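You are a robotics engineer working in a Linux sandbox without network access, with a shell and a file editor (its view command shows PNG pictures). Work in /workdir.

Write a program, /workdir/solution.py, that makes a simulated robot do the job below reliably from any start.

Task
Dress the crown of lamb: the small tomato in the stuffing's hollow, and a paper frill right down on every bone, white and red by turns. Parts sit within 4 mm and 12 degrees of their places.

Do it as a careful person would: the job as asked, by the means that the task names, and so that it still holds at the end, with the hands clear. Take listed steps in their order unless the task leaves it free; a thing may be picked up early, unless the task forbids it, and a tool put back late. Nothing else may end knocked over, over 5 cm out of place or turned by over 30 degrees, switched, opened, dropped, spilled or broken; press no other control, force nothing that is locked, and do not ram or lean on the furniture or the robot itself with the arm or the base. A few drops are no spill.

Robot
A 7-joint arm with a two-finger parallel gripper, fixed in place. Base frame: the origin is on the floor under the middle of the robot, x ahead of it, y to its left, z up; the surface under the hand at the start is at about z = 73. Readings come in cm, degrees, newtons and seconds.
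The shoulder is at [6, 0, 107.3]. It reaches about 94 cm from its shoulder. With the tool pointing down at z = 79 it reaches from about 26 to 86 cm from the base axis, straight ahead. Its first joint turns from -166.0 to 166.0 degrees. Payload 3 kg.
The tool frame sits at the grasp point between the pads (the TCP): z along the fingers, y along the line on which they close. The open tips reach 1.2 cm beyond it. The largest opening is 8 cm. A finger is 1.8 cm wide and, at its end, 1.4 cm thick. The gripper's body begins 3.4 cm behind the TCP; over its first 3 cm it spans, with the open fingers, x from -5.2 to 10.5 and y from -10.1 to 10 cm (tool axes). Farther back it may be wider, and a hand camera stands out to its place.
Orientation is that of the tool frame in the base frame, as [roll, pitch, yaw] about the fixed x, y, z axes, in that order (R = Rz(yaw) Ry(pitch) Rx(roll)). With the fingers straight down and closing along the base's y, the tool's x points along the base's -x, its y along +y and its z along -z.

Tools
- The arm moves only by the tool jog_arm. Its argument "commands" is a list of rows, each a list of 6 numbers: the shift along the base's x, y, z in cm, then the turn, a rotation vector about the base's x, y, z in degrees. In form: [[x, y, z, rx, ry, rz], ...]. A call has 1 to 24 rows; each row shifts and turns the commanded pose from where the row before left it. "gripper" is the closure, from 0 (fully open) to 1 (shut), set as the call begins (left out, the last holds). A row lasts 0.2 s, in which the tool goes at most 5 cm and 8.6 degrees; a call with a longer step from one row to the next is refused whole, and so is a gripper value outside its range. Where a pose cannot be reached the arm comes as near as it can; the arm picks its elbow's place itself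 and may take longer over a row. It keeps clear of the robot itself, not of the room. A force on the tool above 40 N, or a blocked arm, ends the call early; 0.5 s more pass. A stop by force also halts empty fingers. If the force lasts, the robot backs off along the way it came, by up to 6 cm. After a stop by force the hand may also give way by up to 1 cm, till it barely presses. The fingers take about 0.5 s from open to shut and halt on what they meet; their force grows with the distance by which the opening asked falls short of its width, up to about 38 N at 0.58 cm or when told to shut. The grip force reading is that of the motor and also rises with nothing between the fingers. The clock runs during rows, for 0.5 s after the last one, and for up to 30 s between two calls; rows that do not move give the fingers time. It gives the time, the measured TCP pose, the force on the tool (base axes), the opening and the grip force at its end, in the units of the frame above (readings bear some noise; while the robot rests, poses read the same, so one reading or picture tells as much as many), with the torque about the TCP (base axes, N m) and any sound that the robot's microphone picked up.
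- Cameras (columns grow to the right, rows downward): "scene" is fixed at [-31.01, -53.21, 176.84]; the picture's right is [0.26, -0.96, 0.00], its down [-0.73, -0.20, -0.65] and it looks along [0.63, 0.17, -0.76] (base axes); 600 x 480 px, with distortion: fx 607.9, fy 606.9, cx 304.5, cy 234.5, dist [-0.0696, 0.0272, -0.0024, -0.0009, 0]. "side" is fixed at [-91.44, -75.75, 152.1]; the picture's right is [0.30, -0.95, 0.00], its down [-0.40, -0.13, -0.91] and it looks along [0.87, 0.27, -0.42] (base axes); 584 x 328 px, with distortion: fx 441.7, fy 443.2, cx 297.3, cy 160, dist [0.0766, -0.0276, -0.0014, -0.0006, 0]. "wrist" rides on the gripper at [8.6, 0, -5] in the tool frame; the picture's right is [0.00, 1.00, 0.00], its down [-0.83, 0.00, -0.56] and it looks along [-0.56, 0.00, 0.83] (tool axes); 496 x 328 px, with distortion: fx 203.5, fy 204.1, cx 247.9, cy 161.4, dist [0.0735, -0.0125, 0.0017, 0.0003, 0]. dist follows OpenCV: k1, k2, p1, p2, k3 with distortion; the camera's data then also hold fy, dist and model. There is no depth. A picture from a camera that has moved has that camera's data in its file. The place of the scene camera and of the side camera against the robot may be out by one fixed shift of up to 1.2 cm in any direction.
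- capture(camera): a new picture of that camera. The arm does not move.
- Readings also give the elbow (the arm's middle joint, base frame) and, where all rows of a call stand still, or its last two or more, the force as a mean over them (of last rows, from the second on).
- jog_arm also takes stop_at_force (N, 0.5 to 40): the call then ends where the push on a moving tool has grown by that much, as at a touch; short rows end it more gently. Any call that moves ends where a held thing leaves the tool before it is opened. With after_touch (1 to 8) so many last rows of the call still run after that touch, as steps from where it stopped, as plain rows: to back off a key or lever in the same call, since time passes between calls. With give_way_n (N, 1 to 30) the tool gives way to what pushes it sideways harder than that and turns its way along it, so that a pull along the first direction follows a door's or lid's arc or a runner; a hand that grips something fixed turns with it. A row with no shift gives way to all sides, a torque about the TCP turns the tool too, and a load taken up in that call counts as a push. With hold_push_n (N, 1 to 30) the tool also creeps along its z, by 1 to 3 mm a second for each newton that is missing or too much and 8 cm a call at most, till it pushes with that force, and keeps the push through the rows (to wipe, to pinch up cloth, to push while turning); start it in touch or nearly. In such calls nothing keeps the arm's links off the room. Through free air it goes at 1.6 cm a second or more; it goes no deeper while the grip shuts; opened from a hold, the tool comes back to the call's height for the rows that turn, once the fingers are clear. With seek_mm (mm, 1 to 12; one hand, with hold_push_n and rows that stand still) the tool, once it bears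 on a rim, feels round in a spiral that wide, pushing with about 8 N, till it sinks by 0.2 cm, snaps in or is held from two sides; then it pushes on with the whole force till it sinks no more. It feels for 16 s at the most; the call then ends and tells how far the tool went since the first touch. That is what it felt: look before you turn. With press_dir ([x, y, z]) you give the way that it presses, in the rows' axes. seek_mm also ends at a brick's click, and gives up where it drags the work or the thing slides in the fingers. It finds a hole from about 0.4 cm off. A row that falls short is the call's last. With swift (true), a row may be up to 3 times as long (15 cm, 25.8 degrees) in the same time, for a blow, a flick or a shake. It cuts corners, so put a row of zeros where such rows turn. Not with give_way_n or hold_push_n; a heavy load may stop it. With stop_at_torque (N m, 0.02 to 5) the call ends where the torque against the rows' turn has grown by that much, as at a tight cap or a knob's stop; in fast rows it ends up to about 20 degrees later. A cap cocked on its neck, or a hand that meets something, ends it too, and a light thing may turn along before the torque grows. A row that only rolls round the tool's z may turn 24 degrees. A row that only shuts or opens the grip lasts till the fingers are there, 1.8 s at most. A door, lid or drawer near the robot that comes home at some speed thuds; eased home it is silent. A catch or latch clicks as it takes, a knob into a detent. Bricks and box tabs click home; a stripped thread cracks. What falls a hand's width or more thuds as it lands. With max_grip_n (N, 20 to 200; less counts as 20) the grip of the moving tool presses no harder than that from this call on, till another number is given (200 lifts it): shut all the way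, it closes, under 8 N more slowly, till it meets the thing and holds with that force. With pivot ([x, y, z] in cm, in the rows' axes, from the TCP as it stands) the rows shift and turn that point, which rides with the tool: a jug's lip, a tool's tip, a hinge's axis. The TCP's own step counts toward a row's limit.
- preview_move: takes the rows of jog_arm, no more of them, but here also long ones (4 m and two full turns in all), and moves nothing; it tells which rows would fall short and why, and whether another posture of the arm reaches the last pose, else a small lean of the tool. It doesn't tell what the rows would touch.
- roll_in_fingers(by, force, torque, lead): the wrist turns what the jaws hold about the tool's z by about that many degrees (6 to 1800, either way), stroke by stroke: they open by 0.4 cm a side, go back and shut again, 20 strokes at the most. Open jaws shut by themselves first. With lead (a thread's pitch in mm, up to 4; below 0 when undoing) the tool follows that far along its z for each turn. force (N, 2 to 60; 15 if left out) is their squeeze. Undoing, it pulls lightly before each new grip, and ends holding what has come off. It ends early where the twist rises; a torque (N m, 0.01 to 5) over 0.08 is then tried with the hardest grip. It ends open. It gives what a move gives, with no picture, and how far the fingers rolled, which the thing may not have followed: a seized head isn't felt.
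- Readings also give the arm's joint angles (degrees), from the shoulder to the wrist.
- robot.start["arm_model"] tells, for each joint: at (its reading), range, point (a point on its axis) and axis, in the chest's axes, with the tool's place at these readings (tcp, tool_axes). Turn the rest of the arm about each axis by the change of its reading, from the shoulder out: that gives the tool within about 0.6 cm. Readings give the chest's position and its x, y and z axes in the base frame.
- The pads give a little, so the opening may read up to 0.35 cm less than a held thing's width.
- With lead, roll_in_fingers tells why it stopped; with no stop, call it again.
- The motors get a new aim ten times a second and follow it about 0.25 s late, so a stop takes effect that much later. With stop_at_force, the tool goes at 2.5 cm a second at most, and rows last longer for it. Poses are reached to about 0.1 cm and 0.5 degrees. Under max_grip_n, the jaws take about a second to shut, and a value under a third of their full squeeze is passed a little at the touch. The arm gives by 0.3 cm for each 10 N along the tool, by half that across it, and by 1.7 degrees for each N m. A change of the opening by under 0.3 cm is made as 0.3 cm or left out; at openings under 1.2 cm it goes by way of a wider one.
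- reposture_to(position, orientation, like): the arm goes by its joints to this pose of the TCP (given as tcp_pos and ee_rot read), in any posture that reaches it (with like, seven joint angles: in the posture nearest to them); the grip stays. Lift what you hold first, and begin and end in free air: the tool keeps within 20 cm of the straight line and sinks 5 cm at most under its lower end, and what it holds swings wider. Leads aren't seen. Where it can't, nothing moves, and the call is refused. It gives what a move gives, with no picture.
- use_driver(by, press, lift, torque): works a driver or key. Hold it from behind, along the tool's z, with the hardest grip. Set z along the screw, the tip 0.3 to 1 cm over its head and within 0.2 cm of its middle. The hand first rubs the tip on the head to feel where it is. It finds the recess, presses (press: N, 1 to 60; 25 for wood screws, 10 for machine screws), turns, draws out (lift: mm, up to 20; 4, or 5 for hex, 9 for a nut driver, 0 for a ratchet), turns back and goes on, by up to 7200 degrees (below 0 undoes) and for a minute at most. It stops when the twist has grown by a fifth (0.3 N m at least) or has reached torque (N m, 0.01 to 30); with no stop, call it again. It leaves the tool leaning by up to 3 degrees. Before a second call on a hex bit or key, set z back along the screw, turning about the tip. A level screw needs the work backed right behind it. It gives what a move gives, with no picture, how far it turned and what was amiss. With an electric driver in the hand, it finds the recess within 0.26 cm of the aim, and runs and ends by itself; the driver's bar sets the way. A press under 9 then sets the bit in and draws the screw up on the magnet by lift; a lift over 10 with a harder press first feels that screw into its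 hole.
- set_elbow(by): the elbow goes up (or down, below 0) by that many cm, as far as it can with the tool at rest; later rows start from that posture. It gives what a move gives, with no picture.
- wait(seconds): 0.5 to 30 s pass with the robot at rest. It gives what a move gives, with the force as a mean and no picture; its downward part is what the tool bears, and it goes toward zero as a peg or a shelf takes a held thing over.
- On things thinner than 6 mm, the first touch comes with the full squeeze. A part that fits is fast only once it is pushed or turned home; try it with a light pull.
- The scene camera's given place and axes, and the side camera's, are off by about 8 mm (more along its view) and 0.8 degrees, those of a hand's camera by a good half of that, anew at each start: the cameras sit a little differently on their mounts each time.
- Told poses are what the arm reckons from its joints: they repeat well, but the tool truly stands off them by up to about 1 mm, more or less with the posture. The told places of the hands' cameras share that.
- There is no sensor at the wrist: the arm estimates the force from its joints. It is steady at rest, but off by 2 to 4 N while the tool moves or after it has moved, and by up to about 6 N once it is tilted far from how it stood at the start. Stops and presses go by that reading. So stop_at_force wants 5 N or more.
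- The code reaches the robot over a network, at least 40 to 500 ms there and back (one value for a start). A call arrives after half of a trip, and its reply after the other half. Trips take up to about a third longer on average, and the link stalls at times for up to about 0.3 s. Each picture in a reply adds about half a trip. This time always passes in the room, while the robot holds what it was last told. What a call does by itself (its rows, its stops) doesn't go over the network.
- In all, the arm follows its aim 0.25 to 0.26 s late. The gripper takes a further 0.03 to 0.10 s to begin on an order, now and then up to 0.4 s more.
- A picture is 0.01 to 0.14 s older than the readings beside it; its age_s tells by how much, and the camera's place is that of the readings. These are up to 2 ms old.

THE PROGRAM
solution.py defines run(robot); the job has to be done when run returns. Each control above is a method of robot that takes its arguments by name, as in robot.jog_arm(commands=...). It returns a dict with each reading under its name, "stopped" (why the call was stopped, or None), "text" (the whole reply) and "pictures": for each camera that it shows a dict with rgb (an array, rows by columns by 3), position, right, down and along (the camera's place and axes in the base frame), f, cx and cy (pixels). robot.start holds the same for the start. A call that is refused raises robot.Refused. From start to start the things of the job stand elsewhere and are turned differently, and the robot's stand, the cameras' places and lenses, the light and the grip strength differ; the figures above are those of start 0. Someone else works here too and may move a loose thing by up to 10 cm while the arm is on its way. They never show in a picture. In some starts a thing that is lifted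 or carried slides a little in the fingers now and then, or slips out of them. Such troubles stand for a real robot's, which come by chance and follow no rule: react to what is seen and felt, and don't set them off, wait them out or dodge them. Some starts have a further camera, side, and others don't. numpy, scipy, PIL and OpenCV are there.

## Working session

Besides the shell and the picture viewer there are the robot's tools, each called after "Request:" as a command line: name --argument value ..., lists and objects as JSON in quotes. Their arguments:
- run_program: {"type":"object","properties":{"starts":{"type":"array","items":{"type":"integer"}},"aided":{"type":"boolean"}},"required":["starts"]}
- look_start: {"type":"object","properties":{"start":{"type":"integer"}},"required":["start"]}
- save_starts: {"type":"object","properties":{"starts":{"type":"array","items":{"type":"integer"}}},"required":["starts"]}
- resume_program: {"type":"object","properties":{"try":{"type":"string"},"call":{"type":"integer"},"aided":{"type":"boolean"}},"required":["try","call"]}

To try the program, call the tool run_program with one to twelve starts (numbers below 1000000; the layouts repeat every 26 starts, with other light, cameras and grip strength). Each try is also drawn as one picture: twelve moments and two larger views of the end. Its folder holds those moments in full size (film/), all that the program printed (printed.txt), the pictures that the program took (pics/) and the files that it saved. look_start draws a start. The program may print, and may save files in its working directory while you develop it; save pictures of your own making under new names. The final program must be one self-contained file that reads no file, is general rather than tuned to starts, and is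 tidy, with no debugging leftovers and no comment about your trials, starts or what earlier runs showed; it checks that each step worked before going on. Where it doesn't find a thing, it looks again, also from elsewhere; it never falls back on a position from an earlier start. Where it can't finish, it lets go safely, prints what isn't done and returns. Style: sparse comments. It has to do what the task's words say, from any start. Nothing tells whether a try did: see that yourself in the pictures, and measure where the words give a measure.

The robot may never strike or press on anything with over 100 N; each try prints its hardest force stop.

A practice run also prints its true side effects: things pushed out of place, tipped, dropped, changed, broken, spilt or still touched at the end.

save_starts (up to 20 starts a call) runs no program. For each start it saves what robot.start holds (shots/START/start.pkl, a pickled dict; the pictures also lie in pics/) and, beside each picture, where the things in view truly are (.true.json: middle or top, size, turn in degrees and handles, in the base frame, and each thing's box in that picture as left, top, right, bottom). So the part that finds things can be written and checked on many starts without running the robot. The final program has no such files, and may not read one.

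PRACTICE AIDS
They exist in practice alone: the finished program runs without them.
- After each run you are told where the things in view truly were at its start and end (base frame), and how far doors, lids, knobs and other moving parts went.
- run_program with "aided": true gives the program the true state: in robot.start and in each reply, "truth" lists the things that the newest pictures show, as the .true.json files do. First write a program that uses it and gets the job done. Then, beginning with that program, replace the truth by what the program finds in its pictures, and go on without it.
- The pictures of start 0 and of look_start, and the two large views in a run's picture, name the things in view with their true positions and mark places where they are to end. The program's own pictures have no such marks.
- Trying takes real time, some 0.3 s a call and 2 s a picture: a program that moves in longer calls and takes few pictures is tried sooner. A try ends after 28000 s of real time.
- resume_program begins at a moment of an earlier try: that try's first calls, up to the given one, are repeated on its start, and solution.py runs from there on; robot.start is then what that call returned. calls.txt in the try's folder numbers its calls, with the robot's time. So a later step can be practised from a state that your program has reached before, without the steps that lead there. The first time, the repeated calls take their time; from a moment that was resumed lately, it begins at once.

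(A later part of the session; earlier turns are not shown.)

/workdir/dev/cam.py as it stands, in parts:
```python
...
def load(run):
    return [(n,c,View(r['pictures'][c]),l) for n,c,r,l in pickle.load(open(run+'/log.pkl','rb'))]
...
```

```bash
cd /workdir && ls -la . src dev runs | head -100 && cat src/a_geom.py src/b_view.py
```

```text
.:
total 96
drwxr-xr-x  9 agent agent  4096 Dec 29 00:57 .
drwxr-xr-x 22 root  root   4096 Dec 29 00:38 ..
-rw-r--r--  1 agent agent   223 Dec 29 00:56 build.py
drwxr-xr-x  2 agent agent  4096 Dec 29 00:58 dev
-rw-r--r--  1 agent agent  1560 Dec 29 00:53 lay.py
-rw-r--r--  1 agent agent   147 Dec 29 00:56 lib.py
-rw-r--r--  1 agent agent   552 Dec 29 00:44 mont.py
drwxr-xr-x  2 agent agent  4096 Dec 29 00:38 pics
-rw-r--r--  1 agent agent   339 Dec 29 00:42 plot_layouts.py
drwxr-xr-x 21 agent agent  4096 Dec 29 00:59 runs
drwxr-xr-x 62 agent agent  4096 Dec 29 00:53 shots
-rw-r--r--  1 agent agent 12337 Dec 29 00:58 solution.py
drwxr-xr-x  2 agent agent  4096 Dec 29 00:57 src
drwxr-xr-x  3 agent agent  4096 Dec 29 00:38 start0
-rw-r--r--  1 agent agent  2624 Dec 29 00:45 t1.py
-rw-r--r--  1 agent agent  1257 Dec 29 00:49 t2.py
-rw-r--r--  1 agent agent  1110 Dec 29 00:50 t3.py
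-rw-r--r--  1 agent agent   897 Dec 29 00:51 t4.py
-rw-r--r--  1 agent agent   443 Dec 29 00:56 t5.py
-rw-r--r--  1 agent agent  1039 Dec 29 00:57 t6.py
drwxr-xr-x  2 agent agent  4096 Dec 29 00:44 v

dev:
total 20
drwxr-xr-x 2 agent agent 4096 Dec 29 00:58 .
drwxr-xr-x 9 agent agent 4096 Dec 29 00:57 ..
-rw-r--r-- 1 agent agent 1546 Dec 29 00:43 base.py
-rw-r--r-- 1 agent agent 1576 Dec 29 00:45 cam.py
-rw-r--r-- 1 agent agent 2185 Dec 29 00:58 collect.py

runs:
total 84
drwxr-xr-x 21 agent agent 4096 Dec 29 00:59 .
drwxr-xr-x  9 agent agent 4096 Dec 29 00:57 ..
drwxr-xr-x  3 agent agent 4096 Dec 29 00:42 003_start23
drwxr-xr-x  4 agent agent 4096 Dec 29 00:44 004_start9
drwxr-xr-x  4 agent agent 4096 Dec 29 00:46 005_start9
drwxr-xr-x  4 agent agent 4096 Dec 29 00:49 006_start9
drwxr-xr-x  4 agent agent 4096 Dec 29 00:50 007_start23
drwxr-xr-x  4 agent agent 4096 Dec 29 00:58 009_start12
drwxr-xr-x  4 agent agent 4096 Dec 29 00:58 009_start7
drwxr-xr-x  4 agent agent 4096 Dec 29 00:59 010_start0
drwxr-xr-x  4 agent agent 4096 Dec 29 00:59 010_start1
drwxr-xr-x  4 agent agent 4096 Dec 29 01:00 010_start10
drwxr-xr-x  4 agent agent 4096 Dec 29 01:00 010_start11
drwxr-xr-x  4 agent agent 4096 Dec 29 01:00 010_start13
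drwxr-xr-x  4 agent agent 4096 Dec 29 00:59 010_start2
drwxr-xr-x  4 agent agent 4096 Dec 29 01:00 010_start3
drwxr-xr-x  4 agent agent 4096 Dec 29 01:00 010_start4
drwxr-xr-x  4 agent agent 4096 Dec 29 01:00 010_start5
drwxr-xr-x  4 agent agent 4096 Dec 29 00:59 010_start6
drwxr-xr-x  4 agent agent 4096 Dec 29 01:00 010_start8
drwxr-xr-x  4 agent agent 4096 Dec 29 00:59 010_start9

src:
total 24
drwxr-xr-x 2 agent agent 4096 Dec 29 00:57 .
drwxr-xr-x 9 agent agent 4096 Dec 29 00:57 ..
-rw-r--r-- 1 agent agent 2148 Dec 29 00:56 a_geom.py
-rw-r--r-- 1 agent agent 2838 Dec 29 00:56 b_view.py
-rw-r--r-- 1 agent agent 1406 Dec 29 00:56 c_crown.py
-rw-r--r-- 1 agent agent 3760 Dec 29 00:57 f_chain.py
"""Dress a crown of lamb: the tomato into the hollow, then white and red frills on alternate bones.

Lengths are in cm and angles in degrees, in the base frame unless said otherwise.
"""
import cv2
import numpy as np
from scipy import ndimage as ndi
from scipy.optimize import least_squares, minimize
from scipy.spatial.transform import Rotation

TABLE = 73.0
UP = np.array([0.0, 0.0, 1.0])

# Sizes of the things; heights are over the table.
PLATTER_RADIUS, PLATTER_RIM = 13.0, 2.0
BONE_RING, BONE_TOP, BONE_LEAN, BONE_RADIUS = 8.35, 14.32, 16.0, 0.46
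FRILL_LENGTH, TUBE_RADIUS, HEAD_RADIUS, HEAD_AT, SEAT_DEPTH = 4.8, 0.78, 1.28, 4.0, 3.05
TOMATO_RADIUS, TOMATO_MIDDLE, HOLLOW = 2.25, 1.8, 9.1
BOARD_HALF, BOARD_TOP, PEG_TOP = np.array([11.5, 8.25]), 1.0, 2.6
PEG_GRID = np.array([[x, y] for x in (-8.7, -2.9, 2.9, 8.7) for y in (-5.6, 0.0, 5.6)])


class Trouble(Exception):
    """A step could not be done."""


def norm(v):
    return np.sqrt(np.einsum('...i,...i', v, v))


def unit(v):
    v = np.asarray(v, float)
    return v / np.maximum(norm(v), 1e-9)[..., None]


def level(azimuth):
    a = np.radians(azimuth)
    return np.stack([np.cos(a), np.sin(a), np.zeros_like(a)], -1)


def bearing(v):
    return np.degrees(np.arctan2(v[..., 1], v[..., 0]))


def wrap(angle):
    return (angle + 180) % 360 - 180


def turn(rotvec):
    rotvec = np.asarray(rotvec, float)
    flat = Rotation.from_rotvec(rotvec.reshape(-1, 3), degrees=True).as_matrix()
    return flat.reshape(rotvec.shape + (3,))


def turn_between(start, end):
    """Rotation vector that takes one orientation to another."""
    delta = end @ np.swapaxes(start, -1, -2)
    flat = Rotation.from_matrix(delta.reshape(-1, 3, 3)).as_rotvec(degrees=True)
    return flat.reshape(delta.shape[:-1])


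def frame(z, x_hint):
    z, x = np.broadcast_arrays(unit(z), np.asarray(x_hint, float))
    x = unit(x - z * (x * z).sum(-1, keepdims=True))
    return np.stack([x, np.cross(z, x), z], -1)


def square_to(axis, angles):
    """Unit vectors at right angles to an axis."""
    axes = frame(axis, UP if abs(axis[2]) < 0.9 else [1.0, 0.0, 0.0])
    return level(angles) @ axes.T


def sample(image, uv):
    """Bilinear look-up at pixel coordinates of any shape."""
    flat = np.asarray(uv, np.float32).reshape(-1, 2)
    count = len(flat)
    flat = np.pad(flat, ((0, -count % 1024), (0, 0))).reshape(-1, 1024, 2)
    out = cv2.remap(image, flat, None, cv2.INTER_LINEAR, borderMode=cv2.BORDER_REPLICATE)
    return out.reshape((-1,) + image.shape[2:])[:count].reshape(np.shape(uv)[:-1] + image.shape[2:])


def blur(image, sigma):
    return cv2.GaussianBlur(np.asarray(image, np.float32), (0, 0), sigma)


class View:
    """A picture, its camera and its colour maps."""

    def __init__(self, picture):
        self.rgb = np.asarray(picture['rgb'])[..., :3]
        self.size = np.array(self.rgb.shape[1::-1])
        self.told_at = np.array(picture['position'], float)
        axes = np.column_stack([picture['right'], picture['down'], picture['along']])
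        self.told_axes = Rotation.from_matrix(axes).as_matrix()
        self.focal = np.array([picture['f'], picture.get('fy', picture['f'])], float)
        self.middle = np.array([picture['cx'], picture['cy']], float)
        self.dist = np.array(picture.get('dist', np.zeros(5)), float)
        self.correct(np.zeros(6))
        log = np.log(blur(self.rgb, 0.8) + 6)
        self.light = log.mean(-1)
        self.warm = log[..., 0] - log[..., 2]
        self.red = log[..., 0] - log[..., 1]
        self.hidden = np.zeros(self.light.shape, np.float32)

    def correct(self, mount):
        self.at = self.told_at + self.told_axes @ mount[:3]
        self.axes = self.told_axes @ turn(mount[3:])

    def project(self, points):
        local = (np.asarray(points, float) - self.at) @ self.axes
        depth = np.maximum(local[..., 2], 0.5)
        x, y = np.clip(local[..., 0] / depth, -1.6, 1.6), np.clip(local[..., 1] / depth, -1.2, 1.2)
        k1, k2, p1, p2, k3 = self.dist
        r = x * x + y * y
        gain = 1 + r * (k1 + r * (k2 + r * k3))
        u = x * gain + 2 * p1 * x * y + p2 * (r + 2 * x * x)
        v = y * gain + p1 * (r + 2 * y * y) + 2 * p2 * x * y
        return np.where(local[..., 2:] > 0.5, np.stack([u, v], -1) * self.focal + self.middle, -99.0)

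    def shows(self, uv):
        inside = (uv >= 1).all(-1) & (uv <= self.size - 2).all(-1)
        return inside & (sample(self.hidden, uv) < 0.5)

    def rays(self, uv):
        uv = np.asarray(uv, float)
        matrix = np.array([[self.focal[0], 0, self.middle[0]], [0, self.focal[1], self.middle[1]], [0, 0, 1]])
        flat = cv2.undistortPoints(uv.reshape(-1, 1, 2), matrix, self.dist).reshape(uv.shape)
        return unit(np.concatenate([flat, np.ones(uv.shape[:-1] + (1,))], -1) @ self.axes.T)

    def on_level(self, uv, height):
        rays = self.rays(uv)
        return self.at + rays * ((height - self.at[2]) / np.minimum(rays[..., 2], -1e-3))[..., None]
```

```bash
cd /workdir && cat src/c_crown.py src/f_chain.py build.py lib.py lay.py mont.py
```

```text
def spot_crown(view):
    """Rough place of the crown: a pale ring on darker wood, with brown meat and yellow stuffing in it."""
    x, y = np.meshgrid(np.arange(-30.0, 95), np.arange(-90.0, 91))
    spots = np.stack([x, y, np.full(x.shape, TABLE)], -1).reshape(-1, 3)
    spots = spots[(norm(spots[:, :2]) > 30) & (norm(spots[:, :2]) < 95)]
    spots = spots[view.shows(view.project(spots + 6 * UP))]
    if not len(spots):
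        return None, 0.0
    toward = bearing(view.at - spots)[:, None]

    def ring(image, radius, height, angles):
        return sample(image, view.project(spots[:, None] + radius * level(toward + angles) + height * UP))

    front, around = np.arange(-100, 101, 12.5), np.arange(0, 360, 30)
    rim = ring(view.warm, 11.6, PLATTER_RIM, front)
    outside = ring(view.warm, 16.5, 0, front)
    meat = ring(view.warm, 7.5, 4.5, front * 0.6)
    yellow = view.warm - 2 * view.red
    stuffing = np.concatenate([ring(yellow, radius, 10, around) for radius in (1.5, 3.5)], 1)
    parts = [np.clip((outside - rim) / 0.4, -1, 1).mean(1), np.clip((meat - rim) / 0.4, -1, 1).mean(1),
             np.clip((stuffing.mean(1) - ring(yellow, 7.5, 4.5, front * 0.6).mean(1)) / 0.5, -1, 1)]
    score = np.min(parts, 0) + np.mean(parts, 0)
    best = np.argmax(score)
    near = (score > score[best] - 0.1) & (norm(spots - spots[best]) < 4)
    return spots[near].mean(0), score[best] / 2


class Chain:
    """Kinematics of the arm, for many postures at once."""

    def __init__(self, start):
        model, chest = start['arm_model'], np.array(start['chest position'], float)
        self.home = np.array(model['at'], float)
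        self.limits = np.array(model['range'], float) + [5, -5]
        self.limits[3, 0] = 36
        self.points = np.array(model['point'], float) + chest
        self.axes = unit(model['axis'])
        self.tcp = np.array(model['tcp'], float) + chest
        self.tool = Rotation.from_matrix(np.array(model['tool_axes'], float).T).as_matrix()
        self.shoulder = self.points[0]
        self.skew = np.cross(np.eye(3), self.axes[:, None])

    def forward(self, joints):
        """Tool place and orientation, and each joint's point and axis."""
        angles = np.radians(joints - self.home)[..., None, None]
        turns = np.eye(3) + np.sin(angles) * self.skew + (1 - np.cos(angles)) * (self.skew @ self.skew)
        total, place = np.eye(3), np.broadcast_to(self.shoulder, (len(joints), 3))
        points, axes = [], []
        for i, after in enumerate([*self.points[1:], self.tcp]):
            total = total @ turns[:, i]
            points.append(place)
            axes.append(total @ self.axes[i])
            place = place + total @ (after - self.points[i])
        return place, total @ self.tool, np.stack(points, 1), np.stack(axes, 1)

    def inverse(self, places, turns, seed=None):
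        """Elbow-up postures for the poses, and whether each pose is reached."""
        joints = self.guess(places, turns) if seed is None else np.array(np.broadcast_to(seed, (len(places), 7)))
        busy, reached = np.arange(len(places)), np.zeros(len(places), bool)
        for _ in range(30):
            q = joints[busy]
            place, tool, points, axes = self.forward(q)
            error = np.hstack([places[busy] - place, 20 * np.radians(turn_between(tool, turns[busy]))])
            done = norm(error) < 0.03
            reached[busy[done]] = True
            jacobian = np.concatenate([np.cross(axes, place[:, None] - points), 20 * axes], 2)
            normal = jacobian @ np.swapaxes(jacobian, 1, 2) + 1.5 * np.eye(7)
            pull = jacobian @ error[..., None]
            normal[:, 2, 2] += 400
            pull[:, 2, 0] -= 400 * np.radians(q[:, 2])
            step = np.degrees(np.linalg.solve(normal, pull)[..., 0])
            step *= np.minimum(1, 25 / np.maximum(abs(step).max(1, keepdims=True), 1e-9))
            busy = busy[~done]
            joints[busy] = np.clip((q + step)[~done], *self.limits.T)
            if not len(busy):
                break
        return joints, reached

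    def guess(self, places, turns):
        heading = bearing(places - self.shoulder)
        roll = bearing(np.stack([turns[:, 1, 1] - turns[:, 0, 0], -turns[:, 1, 0] - turns[:, 0, 1]], -1))
        joints = np.tile([0.0, 30, 0, 100, 0, 50, 0], (len(places), 1))
        joints[:, 0], joints[:, 6] = heading, wrap(heading - roll + 45) - 45
        return joints

    def balls(self, joints):
        """The wrist, forearm and elbow as balls: centres and radii."""
        place, tool, points, axes = self.forward(joints)
        wrist, along, across = points[:, 5], axes[:, 4], axes[:, 5]
        elbow, neck = points[:, 3], place - 21 * tool[..., 2]
        balls = [(wrist - across, 5.6), (wrist + 7.3 * across, 6.0), (wrist + 7.5 * across - 7 * along, 5.2),
                 (wrist + 6 * across - 13 * along, 5.5), (wrist + 2 * across - 19 * along, 6.2),
                 (wrist - 26 * along, 6.5), (elbow, 11.0), (neck, 5.0), ((neck + wrist) / 2, 5.2),
                 (neck - 4.5 * tool[..., 2], 5.4)]
        return np.stack([b[0] for b in balls], 1), np.array([b[1] for b in balls])
import glob,sys
def source(extra=()):
    return ''.join(open(f).read() for f in sorted(glob.glob('/workdir/src/*.py'))+list(extra))
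if __name__=='__main__':
    open('/workdir/solution.py','w').write(source(sys.argv[1:]))
import build as _b, pickle, glob, os, time, sys
open('/tmp/sol_lib.py','w').write(_b.source())
exec(compile(_b.source(),'/tmp/sol_lib.py','exec'))
import json,numpy as np,glob,os
def layouts():
    L={}
    for d in sorted(glob.glob('/workdir/shots/*'),key=lambda d:int(os.path.basename(d))):
        s=int(os.path.basename(d)); l=L.setdefault(s%26,{})
        for c in ['scene','side','wrist']:
            f=f'{d}/pics/000_{c}.true.json'
            if not os.path.exists(f): continue
            T=json.load(open(f))['things']
            fr=[t for t in T if t['name']=='paper frill']
            if len(fr)>len(l.get('frills',[])): l['frills']=fr
            for t in T:
                if t['name'] not in('paper frill',): l.setdefault(t['name'],t)
    return L
if __name__=='__main__':
  for s,l in sorted(layouts().items()):
    c=l.get('lamb crown roast')
    if not c: print(s,'no crown',list(l)); continue
    a=np.radians(c['yaw']+90); M=np.array([[np.cos(a),np.sin(a)],[-np.sin(a),np.cos(a)]]); C=np.array(c['centre'][:2])
    f=lambda p:(M@(np.array(p[:2])-C)).round(1).tolist()
    print(s,'shoulder',f([6,0]),'yaw',c['yaw']+90,'tom',f(l['small tomato']['centre']),'board',(f(l['frill board']['centre']),l['frill board']['yaw']-c['yaw']) if 'frill board' in l else '', 'card',(f(l['crown roast leaflet']['centre']),l['crown roast leaflet']['yaw']-c['yaw']) if 'crown roast leaflet' in l else '')
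    o=[]
    for t in l['frills']:
        r=np.hypot(t['centre'][0]-6,t['centre'][1]); q=f(t['centre'])
        if r>78 or q[1]>35 or t['tilt'] or np.hypot(*q)<17.5 or q[0]>12: o.append(f"{q} z{t['centre'][2]} r{r:.0f}"+(f" TILT{t['tilt']}" if t['tilt'] else ''))
    print('     ','; '.join(o))
import sys,cv2,numpy as np
out=sys.argv[1]; cols=int(sys.argv[2]); sc=float(sys.argv[3]); ims=[]
for f in sys.argv[4:]:
    im=cv2.imread(f); im=cv2.resize(im,None,fx=sc,fy=sc,interpolation=cv2.INTER_CUBIC)
    cv2.putText(im,f.split('/')[-1][:-4],(4,14),0,.5,(0,255,0),1); ims.append(im)
h=max(i.shape[0] for i in ims); w=max(i.shape[1] for i in ims)
ims=[np.pad(i,((0,h-i.shape[0]),(0,w-i.shape[1]),(0,0))) for i in ims]
while len(ims)%cols: ims.append(ims[0]*0)
cv2.imwrite(out,np.vstack([np.hstack(ims[i:i+cols]) for i in range(0,len(ims),cols)]))
```

```bash
cd /workdir && cat dev/collect.py; cat t1.py
```

```text
import pickle
def pose(r): return np.array(r['tcp_pos'],float), Rotation.from_euler('xyz',r['ee_rot'],degrees=True).as_matrix()
class Dev:
    def __init__(s,robot):
        s.r=robot; s.last=robot.start; s.ch=Chain(robot.start); s.log=[]
    def go(s,p,R,**kw):
        q,ok=s.ch.inverse(np.array([p],float),R[None])
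        if not ok[0]: print('unreachable',p); return False
        p0,R0=pose(s.last); q0,_=s.ch.inverse(p0[None],R0[None],np.array(s.last['joint angles']))
        for n in range(1,200):
            P,T,_,_=s.ch.forward(q0+(q-q0)*np.linspace(0,1,n+1)[:,None])
            P[0],T[0],P[-1],T[-1]=p0,R0,p,R
            rows=np.hstack([np.diff(P,axis=0),turn_between(T[:-1],T[1:])])
            if norm(rows[:,:3]).max()<4 and norm(rows[:,3:]).max()<8: break
        rows=rows.tolist()+[[0]*6]
        for i in range(0,len(rows),24): s.last=s.r.jog_arm(commands=rows[i:i+24],**kw)
        a,b=pose(s.last); print('go',(a-p).round(2),turn_between(b,R).round(1),s.last['joint angles'],q[0].round(0),s.last['stopped'])
        return True
    def snap(s,name,cam='wrist'):
        r=s.r.capture(camera=cam); s.log.append((name,cam,r,s.last)); return r
def run(robot):
    a=Dev(robot)
    C,sc=spot_crown(View(robot.start['pictures']['scene'])); az=bearing(C-a.ch.shoulder)
    a.go(C+32*UP,frame(-UP,-level(az))); r=a.snap('hub')
    c=[t for t in r['truth']+robot.start['truth'] if 'lamb' in t['name']]
    for k,yaw in enumerate((-90,0,90,180)):
        a.go(C+24*UP-level(az+yaw)*0,frame(-UP+.2*level(az+yaw)*(1 if k%2 else -1),-level(az+yaw))); r=a.snap('ring')
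        c+=[t for t in r['truth'] if 'lamb' in t['name']]
    c=c[0]; C=np.r_[c['centre'][:2],73]; X=level(c['yaw']+90.); Y=np.cross(UP,X)
    def look(x,y,h,yaw,tilt,name):
        d=level(c['yaw']+90.+yaw); R=frame(-UP-np.tan(np.radians(tilt))*d,-d)
        if a.go(C+x*X+y*Y+h*UP-R@[8.6,0,-5],R): a.snap(name)
    look(8,24,26,180,30,'top'); look(-6,24,26,180,30,'top'); look(-17,17,26,180,20,'top')
    look(-2,14,26,90,5,'side'); look(-18,24,21,0,0,'low'); look(-8,24,19,0,0,'low')
    a.go(C+30*UP-15*X,frame(-UP,-X)); a.snap('end','scene')
    pickle.dump((robot.start,a.log),open('log.pkl','wb'))
import sys; sys.path.insert(0,'dev')
from cam import *
L=load('runs/004_start9'); V=[l[2] for l in L if l[1]=='wrist']
names=['002','005','008','010','013','017','019','023','025','028']
# rough hand clicks (montage coordinates /1.9)
c008=[(470,695-623),(312,745-623),(236,853-623),(245,960-623),(301,1035-623),(384,1080-623),(470,1093-623),(556,1077-623),(640,1031-623),(700,955-623),(705,848-623),(627,743-623)]
for u in c008:
    P=V[2].plane(np.array(u)/1.9-.25,87.2)-[64.5,-3,0]; print(P.round(2),np.hypot(*P[:2]).round(2),np.degrees(np.arctan2(P[1],P[0])).round(1))
def sample(im,uv):
    return np.stack([ndi.map_coordinates(im[...,c],[uv[...,1],uv[...,0]],order=1,mode='nearest') for c in range(3)],-1)
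def model(x,v):
    cx,cy,yaw,R,zt,lean,r0,r1,Rp,zp=x[:10]; v.set(x[10:16])
    a=np.radians(yaw+30*np.arange(12)); rad=np.c_[np.cos(a),np.sin(a),0*a]; l=np.radians(lean)
    ax=rad*np.sin(l)+[0,0,np.cos(l)]; tip=[cx,cy,zt]+R*rad
    pts=[];nrm=[]
    for s in np.linspace(.5,3.5,7):
        c=tip-s*ax; n=np.cross(ax,c-v.p); n/=np.linalg.norm(n,axis=1)[:,None]
        for sg in(-1,1): pts.append(c+sg*n*(r0+(r1-r0)*s/4)); nrm.append(sg*n)
    n=np.cross(ax,tip-v.p); n/=np.linalg.norm(n,axis=1)[:,None]; m=np.cross(n,ax)
    for t in(-.5,0,.5):
        w=m*np.cos(t)+n*np.sin(t); pts.append(tip+w*x[16]); nrm.append(w)
    a=np.radians(np.arange(0,360,6)); rad=np.c_[np.cos(a),np.sin(a),0*a]
    pts.append([cx,cy,zp]+Rp*rad); nrm.append(rad)
    P=np.vstack(pts);N=np.vstack(nrm); u=v.proj(P); d=v.proj(P+.02*N)-u
    return u,d/np.linalg.norm(d,axis=1)[:,None]
x=np.array([64.5,-3,0,8.3,87.2,17,.45,.45,13,75,0,0,0,0,0,0,.33])
use=V[1:7]
for w in(8,6,4,3,2,2,1.5):
    obs=[]
    for v in use:
        u,n=model(x,v); im=cv2.GaussianBlur(np.sqrt(v.rgb.astype('f4')),(0,0),.7)
        t=np.arange(-w,w+.01,.25); q=u[:,None]+t[None,:,None]*n[:,None]
        g=np.linalg.norm(sample(im,q+.5*n[:,None])-sample(im,q-.5*n[:,None]),axis=-1)
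        k=(g*np.exp(-.5*(t/w)**2)).argmax(1); ok=(u>3).all(1)&(u<[492,324]).all(1)&(k>0)&(k<len(t)-1)
        obs.append((q[np.arange(len(u)),k],n,ok*np.minimum(g.max(1),1)))
    def res(x):
        return np.concatenate([((model(x,v)[0]-q)*n).sum(1)*ok for v,(q,n,ok) in zip(use,obs)]+[[(x[9]-75)*30,(x[16]-.33)*20]])
    s=least_squares(res,x,loss='cauchy',f_scale=w/6); x=s.x; print(w,x.round(3),np.median(abs(s.fun[s.fun!=0])))
ims=[]
for v in use:
    im=cv2.resize(v.rgb[:,:,::-1],None,fx=3,fy=3,interpolation=cv2.INTER_CUBIC)
    for u in model(x,v)[0]: cv2.circle(im,tuple(np.round(u*3+1).astype(int)),1,(0,255,0),-1)
    ims.append(im)
cv2.imwrite('v/a.png',ims[1])
```

```bash
cd /workdir && ls runs/010_start1/pics runs/010_start1; python3 mont.py v/a.png 3 1.2 runs/010_start1/pics/*_wrist.png; python3 lay.py | cut -c1-330
```

```text
runs/010_start1:
calls.txt
film
film.png
log.pkl
pics
printed.txt
solution.py

runs/010_start1/pics:
000_scene.json
000_scene.png
000_side.json
000_side.png
000_wrist.json
000_wrist.png
002_wrist.json
002_wrist.png
005_wrist.json
005_wrist.png
007_wrist.json
007_wrist.png
010_wrist.json
010_wrist.png
012_wrist.json
012_wrist.png
015_wrist.json
015_wrist.png
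017_wrist.json
017_wrist.png
019_wrist.json
019_wrist.png
022_wrist.json
022_wrist.png
024_wrist.json
024_wrist.png
027_wrist.json
027_wrist.png
029_scene.json
029_scene.png
0 shoulder [-60.2, 7.2] yaw -45.0 tom [-19.2, -11.7] board ([-1.0, 25.0], 0.0) card 
      [13.6, 35.0] z75.4 r79
1 shoulder [-65.3, -1.2] yaw 45.0 tom [3.0, -19.4] board ([-1.0, 25.0], 0.0) card 
      [14.8, 30.4] z75.4 r86; [13.9, 20.3] z75.4 r82; [-6.2, 15.7] z75.4 r61
2 no crown ['frills', 'small tomato', 'drip cup']
3 no crown ['frills', 'small tomato', 'drip cup']
4 shoulder [-65.3, -11.2] yaw 45.0 tom [-17.2, -15.8] board  card 
      [1.9, 30.6] z76.4 r79; [-0.1, 38.0] z75.4 r82; [7.7, 25.0] z76.4 r81; [7.7, 19.4] z76.4 r79
5 shoulder [-65.3, -1.2] yaw 45.0 tom [-1.8, -19.9] board ([-3.5, 24.3], 2.0) card 
      [5.9, 38.3] z75.4 r81; [14.3, 35.8] z75.4 r88
6 shoulder [-58.5, 3.0] yaw 0.0 tom [-14.5, -18.2] board ([-1.0, 25.0], 0.0) card 
      [4.1, 37.4] z75.4 r71; [13.2, 22.1] z74.1 r74 TILT83
7 shoulder [-68.5, -7.0] yaw 0.0 tom [-1.0, -20.7] board ([-1.0, 25.0], 0.0) card 
      [1.9, 30.6] z76.4 r80; [-4.0, 37.2] z75.4 r78; [6.9, 38.2] z75.4 r88; [13.5, 24.6] z75.4 r88; [7.7, 19.4] z76.4 r81
8 shoulder [-58.5, -17.0] yaw 0.0 tom [-17.6, -6.8] board ([0.5, 28.4], -6.0) card 
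      [4.0, 33.6] z76.4 r80; [9.8, 33.0] z76.4 r85; [9.2, 27.4] z76.4 r81; [-6.6, 18.1] z74.1 r63 TILT83
9 shoulder [-58.5, 3.0] yaw 0.0 tom [-18.9, -10.6] board  card 
      [3.9, 37.1] z75.4 r71
10 shoulder [-65.3, -6.3] yaw 45.0 tom [-19.1, -13.3] board  card 
      [-0.4, 35.1] z76.4 r77; [-8.6, 35.1] z76.4 r70; [7.8, 34.9] z76.4 r84; [5.4, 29.6] z76.4 r79; [0.6, 16.8] z75.4 r70; [7.4, 22.7] z76.4 r78
11 shoulder [-58.5, 3.0] yaw 0.0 tom [-17.4, -16.0] board  card 
      [-4.9, 38.0] z75.4 r64
12 shoulder [-58.5, -7.0] yaw 0.0 tom [-13.0, -18.6] board ([-0.6, 27.0], 17.0) card 
      [10.5, 40.4] z74.1 r84 TILT83; [0.8, 16.2] z74.1 r64 TILT83
13 shoulder [-58.5, -7.0] yaw 0.0 tom [-18.1, -12.9] board ([-1.0, 25.0], 0.0) card 
      [12.7, 34.7] z75.4 r83; [-3.4, 17.0] z76.4 r60
14 shoulder [-58.5, -7.0] yaw 0.0 tom [-1.2, -20.2] board ([-3.7, 24.4], -2.0) card 
      [1.0, 38.0] z75.4 r75; [14.5, 32.3] z75.4 r83
15 shoulder [-58.5, 3.0] yaw 0.0 tom [-7.8, -19.7] board  card 
      [-10.7, 13.9] z74.1 r49 TILT83; [6.1, 38.4] z75.4 r74
16 shoulder [-58.5, 8.0] yaw 0.0 tom [-8.6, -19.6] board ([-2.5, 24.3], -2.0) card 
      [5.6, 36.9] z75.4 r70; [-5.2, 38.6] z75.4 r61; [13.1, 35.8] z75.4 r77
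17 shoulder [-70.2, 3.7] yaw 45.0 tom [-9.1, -18.5] board ([-2.6, 25.7], 0.0) card 
      [11.9, 35.5] z75.4 r88; [12.0, 28.6] z75.4 r86; [6.2, 20.2] z76.4 r78
18 shoulder [-60.2, 2.3] yaw -45.0 tom [-21.0, -15.1] board ([-1.0, 25.0], 0.0) card 
      [-7.2, 36.8] z75.4 r63
19 shoulder [-65.3, -1.2] yaw 45.0 tom [-15.8, -17.3] board ([-1.8, 26.4], 3.0) card 
      [16.5, 29.3] z75.4 r87
20 shoulder [-65.3, 3.7] yaw 45.0 tom [4.2, -20.0] board  card 
      [-13.4, 36.9] z75.4 r62; [-3.9, 36.1] z75.4 r69
21 no crown ['frills', 'small tomato', 'drip cup', 'frill board']
22 shoulder [-70.3, -1.3] yaw 45.0 tom [-19.7, -14.5] board  card 
      [1.8, 30.5] z76.4 r79; [-14.6, 13.2] z74.1 r58 TILT83; [-3.3, 37.1] z75.4 r77; [6.2, 25.9] z76.4 r81; [-3.9, 17.0] z76.4 r69; [7.6, 19.4] z76.4 r81
23 shoulder [-58.5, 3.0] yaw 0.0 tom [-1.8, -18.3] board  card 
      [-1.6, 38.5] z75.4 r67; [-9.6, 36.9] z75.4 r60; [15.5, 35.8] z75.4 r81; [-2.4, 14.7] z75.0 r57 TILT59
24 shoulder [-58.5, -2.0] yaw 0.0 tom [-14.7, -20.0] board  card 
      [1.1, 37.4] z75.4 r71; [12.6, 16.6] z74.1 r73 TILT83
25 shoulder [-58.5, 3.0] yaw 0.0 tom [-9.1, -19.7] board ([-0.7, 25.0], -2.0) card 
      [3.0, 37.4] z75.4 r70; [-6.6, 13.5] z74.1 r53 TILT83; [-7.6, 37.9] z75.4 r62; [8.4, 37.9] z75.4 r75
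```

View /workdir/start0/pics/000_scene.png

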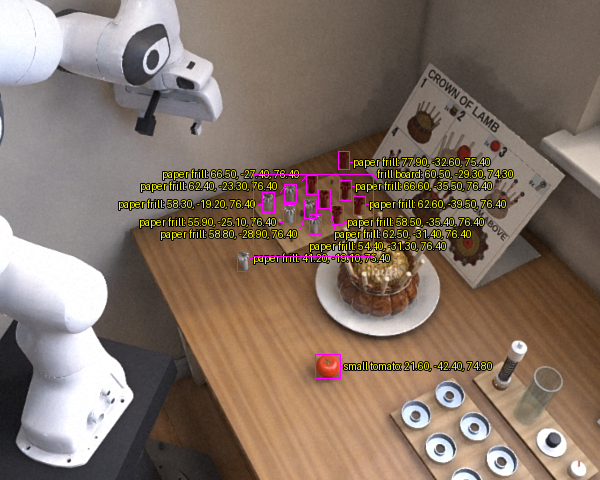

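View /workdir/v/a.png

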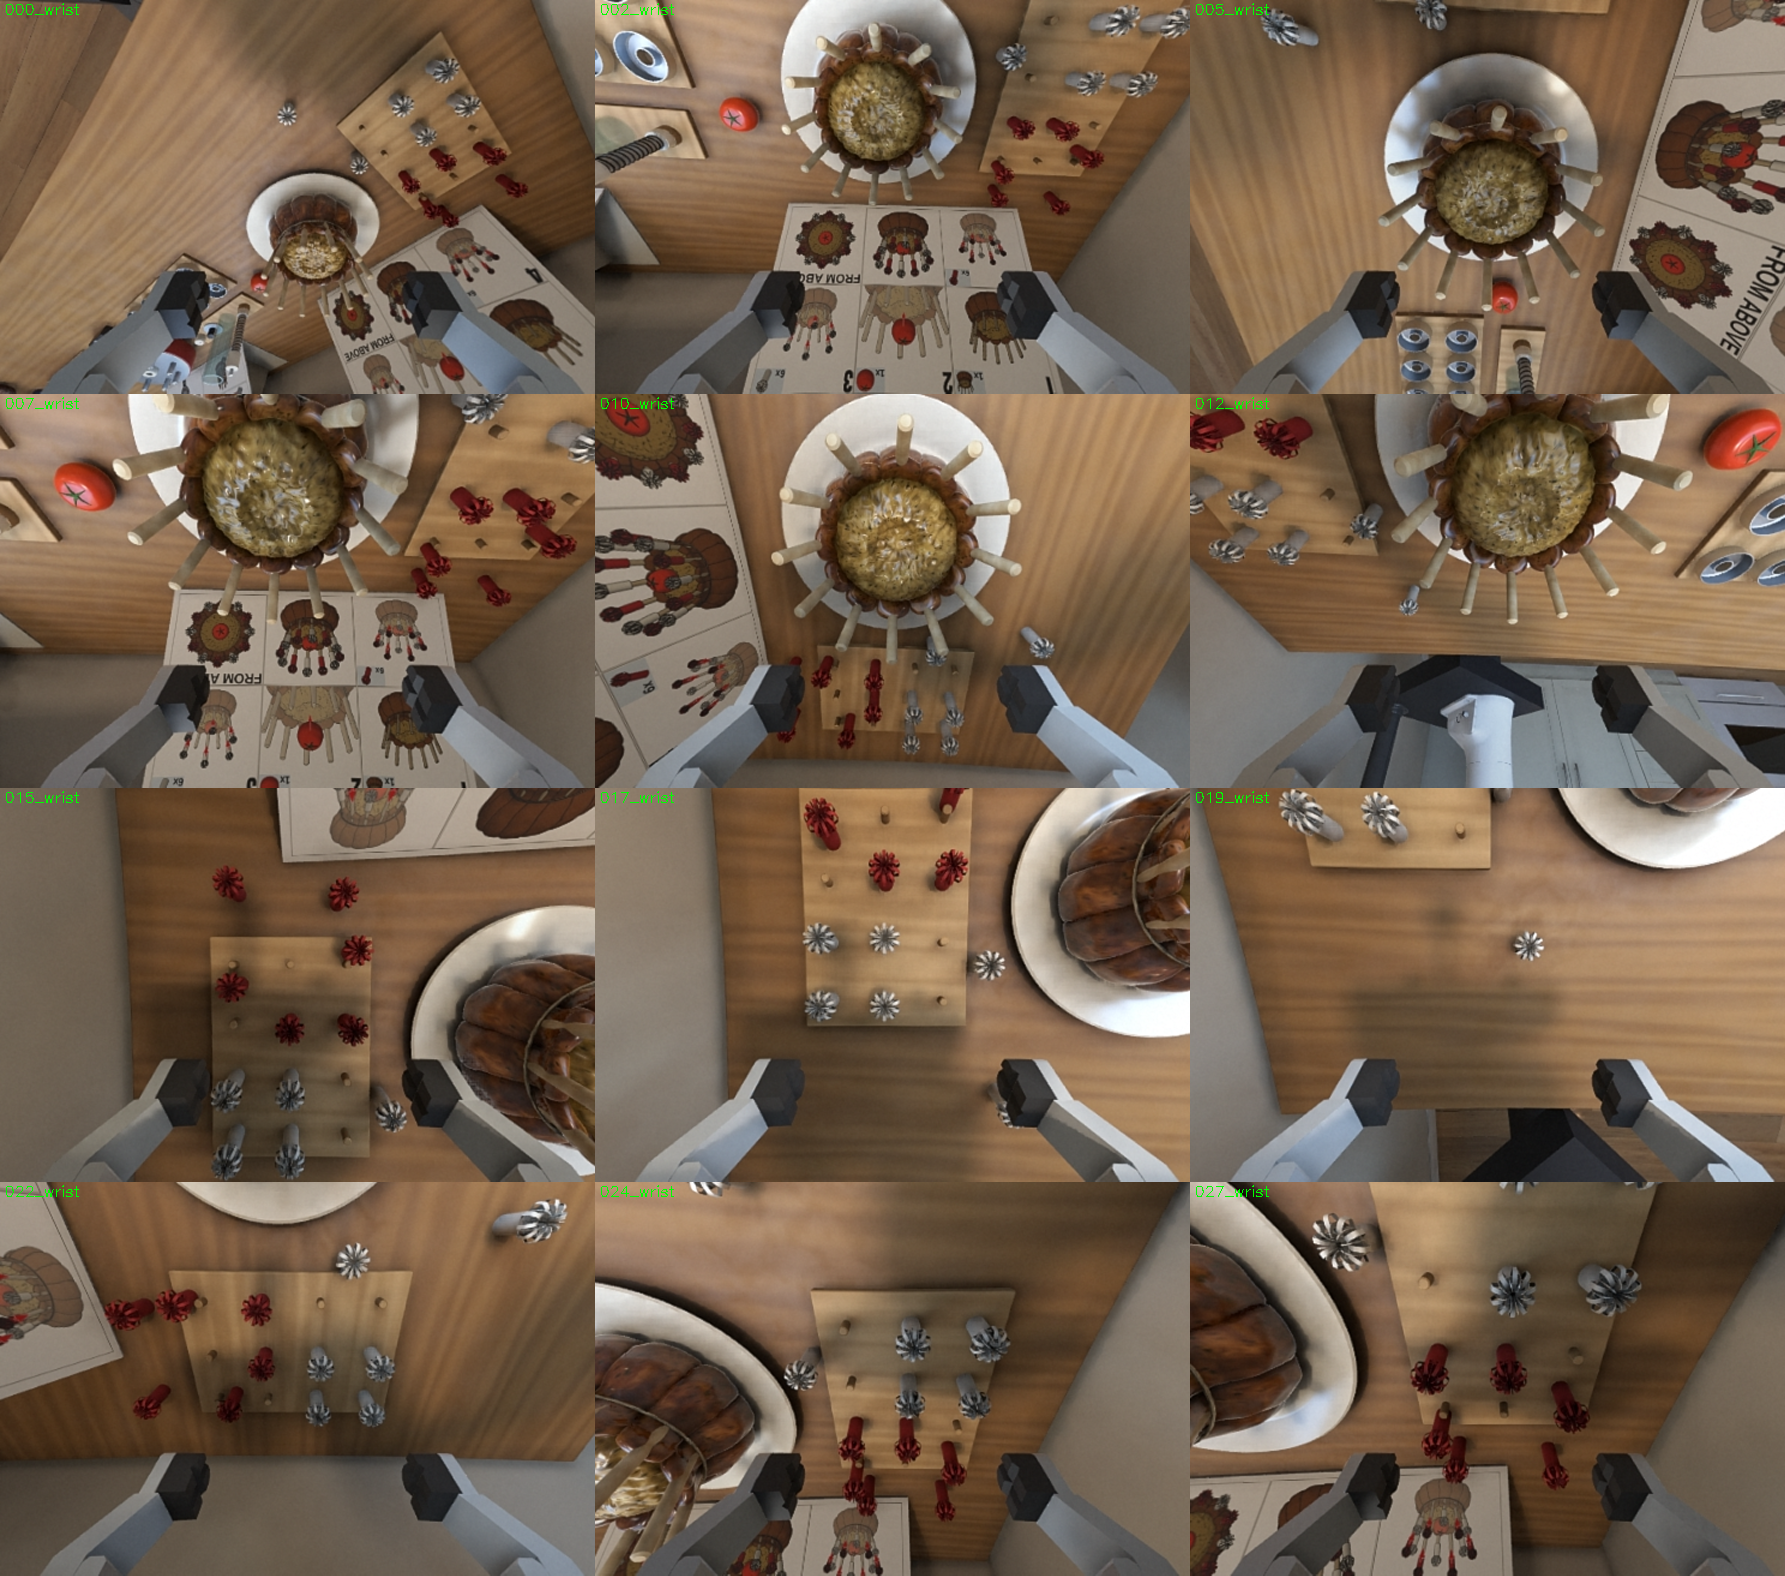

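```bash
cd /workdir && ls runs/005_start9/pics/*_wrist.png runs/006_start9/pics/*_wrist.png | wc -l; python3 mont.py v/a.png 4 0.9 $(ls runs/005_start9/pics/*_wrist.png | tail -n +2 | head -8) $(ls runs/006_start9/pics/*_wrist.png | tail -n +2| head -8); python3 - <<'E'
import pickle
s,l=pickle.load(open('/workdir/runs/010_start1/log.pkl','rb'))
print(l[0][2]['truth'][:3]); print(l[0][2]['pictures']['wrist'].keys()); print(l[0][3]['text'])
E
```

```text
32
[{'name': 'paper frill', 'centre': [22.8, 61.8, 76.4], 'size': [2.6, 2.6, 4.8], 'yaw': 135.0, 'tilt': 0, 'foot_top_z': [74.0, 78.8]}, {'name': 'paper frill', 'centre': [34.0, 72.3, 76.4], 'size': [2.6, 2.6, 4.8], 'yaw': 120.0, 'tilt': 0, 'foot_top_z': [74.0, 78.8]}, {'name': 'paper frill', 'centre': [26.7, 57.8, 76.4], 'size': [2.6, 2.6, 4.8], 'yaw': 135.0, 'tilt': 0, 'foot_top_z': [74.0, 78.8]}]
dict_keys(['position', 'right', 'down', 'along', 'f', 'cx', 'cy', 'fy', 'dist', 'model', 'age_s', 'rgb'])
t: 2.3
tcp_pos: [49.57, 48.53, 104.97]
ee_rot: [-180.0, -0.1, -131.7]
ft_force: [-0.7, 2.3, 0.0]
ft_torque: [-0.3, 0.22, -0.16]
finger_gap: 8.0
grasp_force: 0.0
joint angles: [51.8, 19.2, -4.3, 95.8, 1.5, 65.1, -1.1]
elbow: [17.7, 13.91, 134.4]
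joints allow a turn about the tool's z of: [120.0, -210.0]
chest position: [0.01, 0.02, 107.29]
chest axes: [[1.0, -0.0001, 0.0], [0.0001, 1.0, 0.0], [0.0, 0.0, 1.0]]
```

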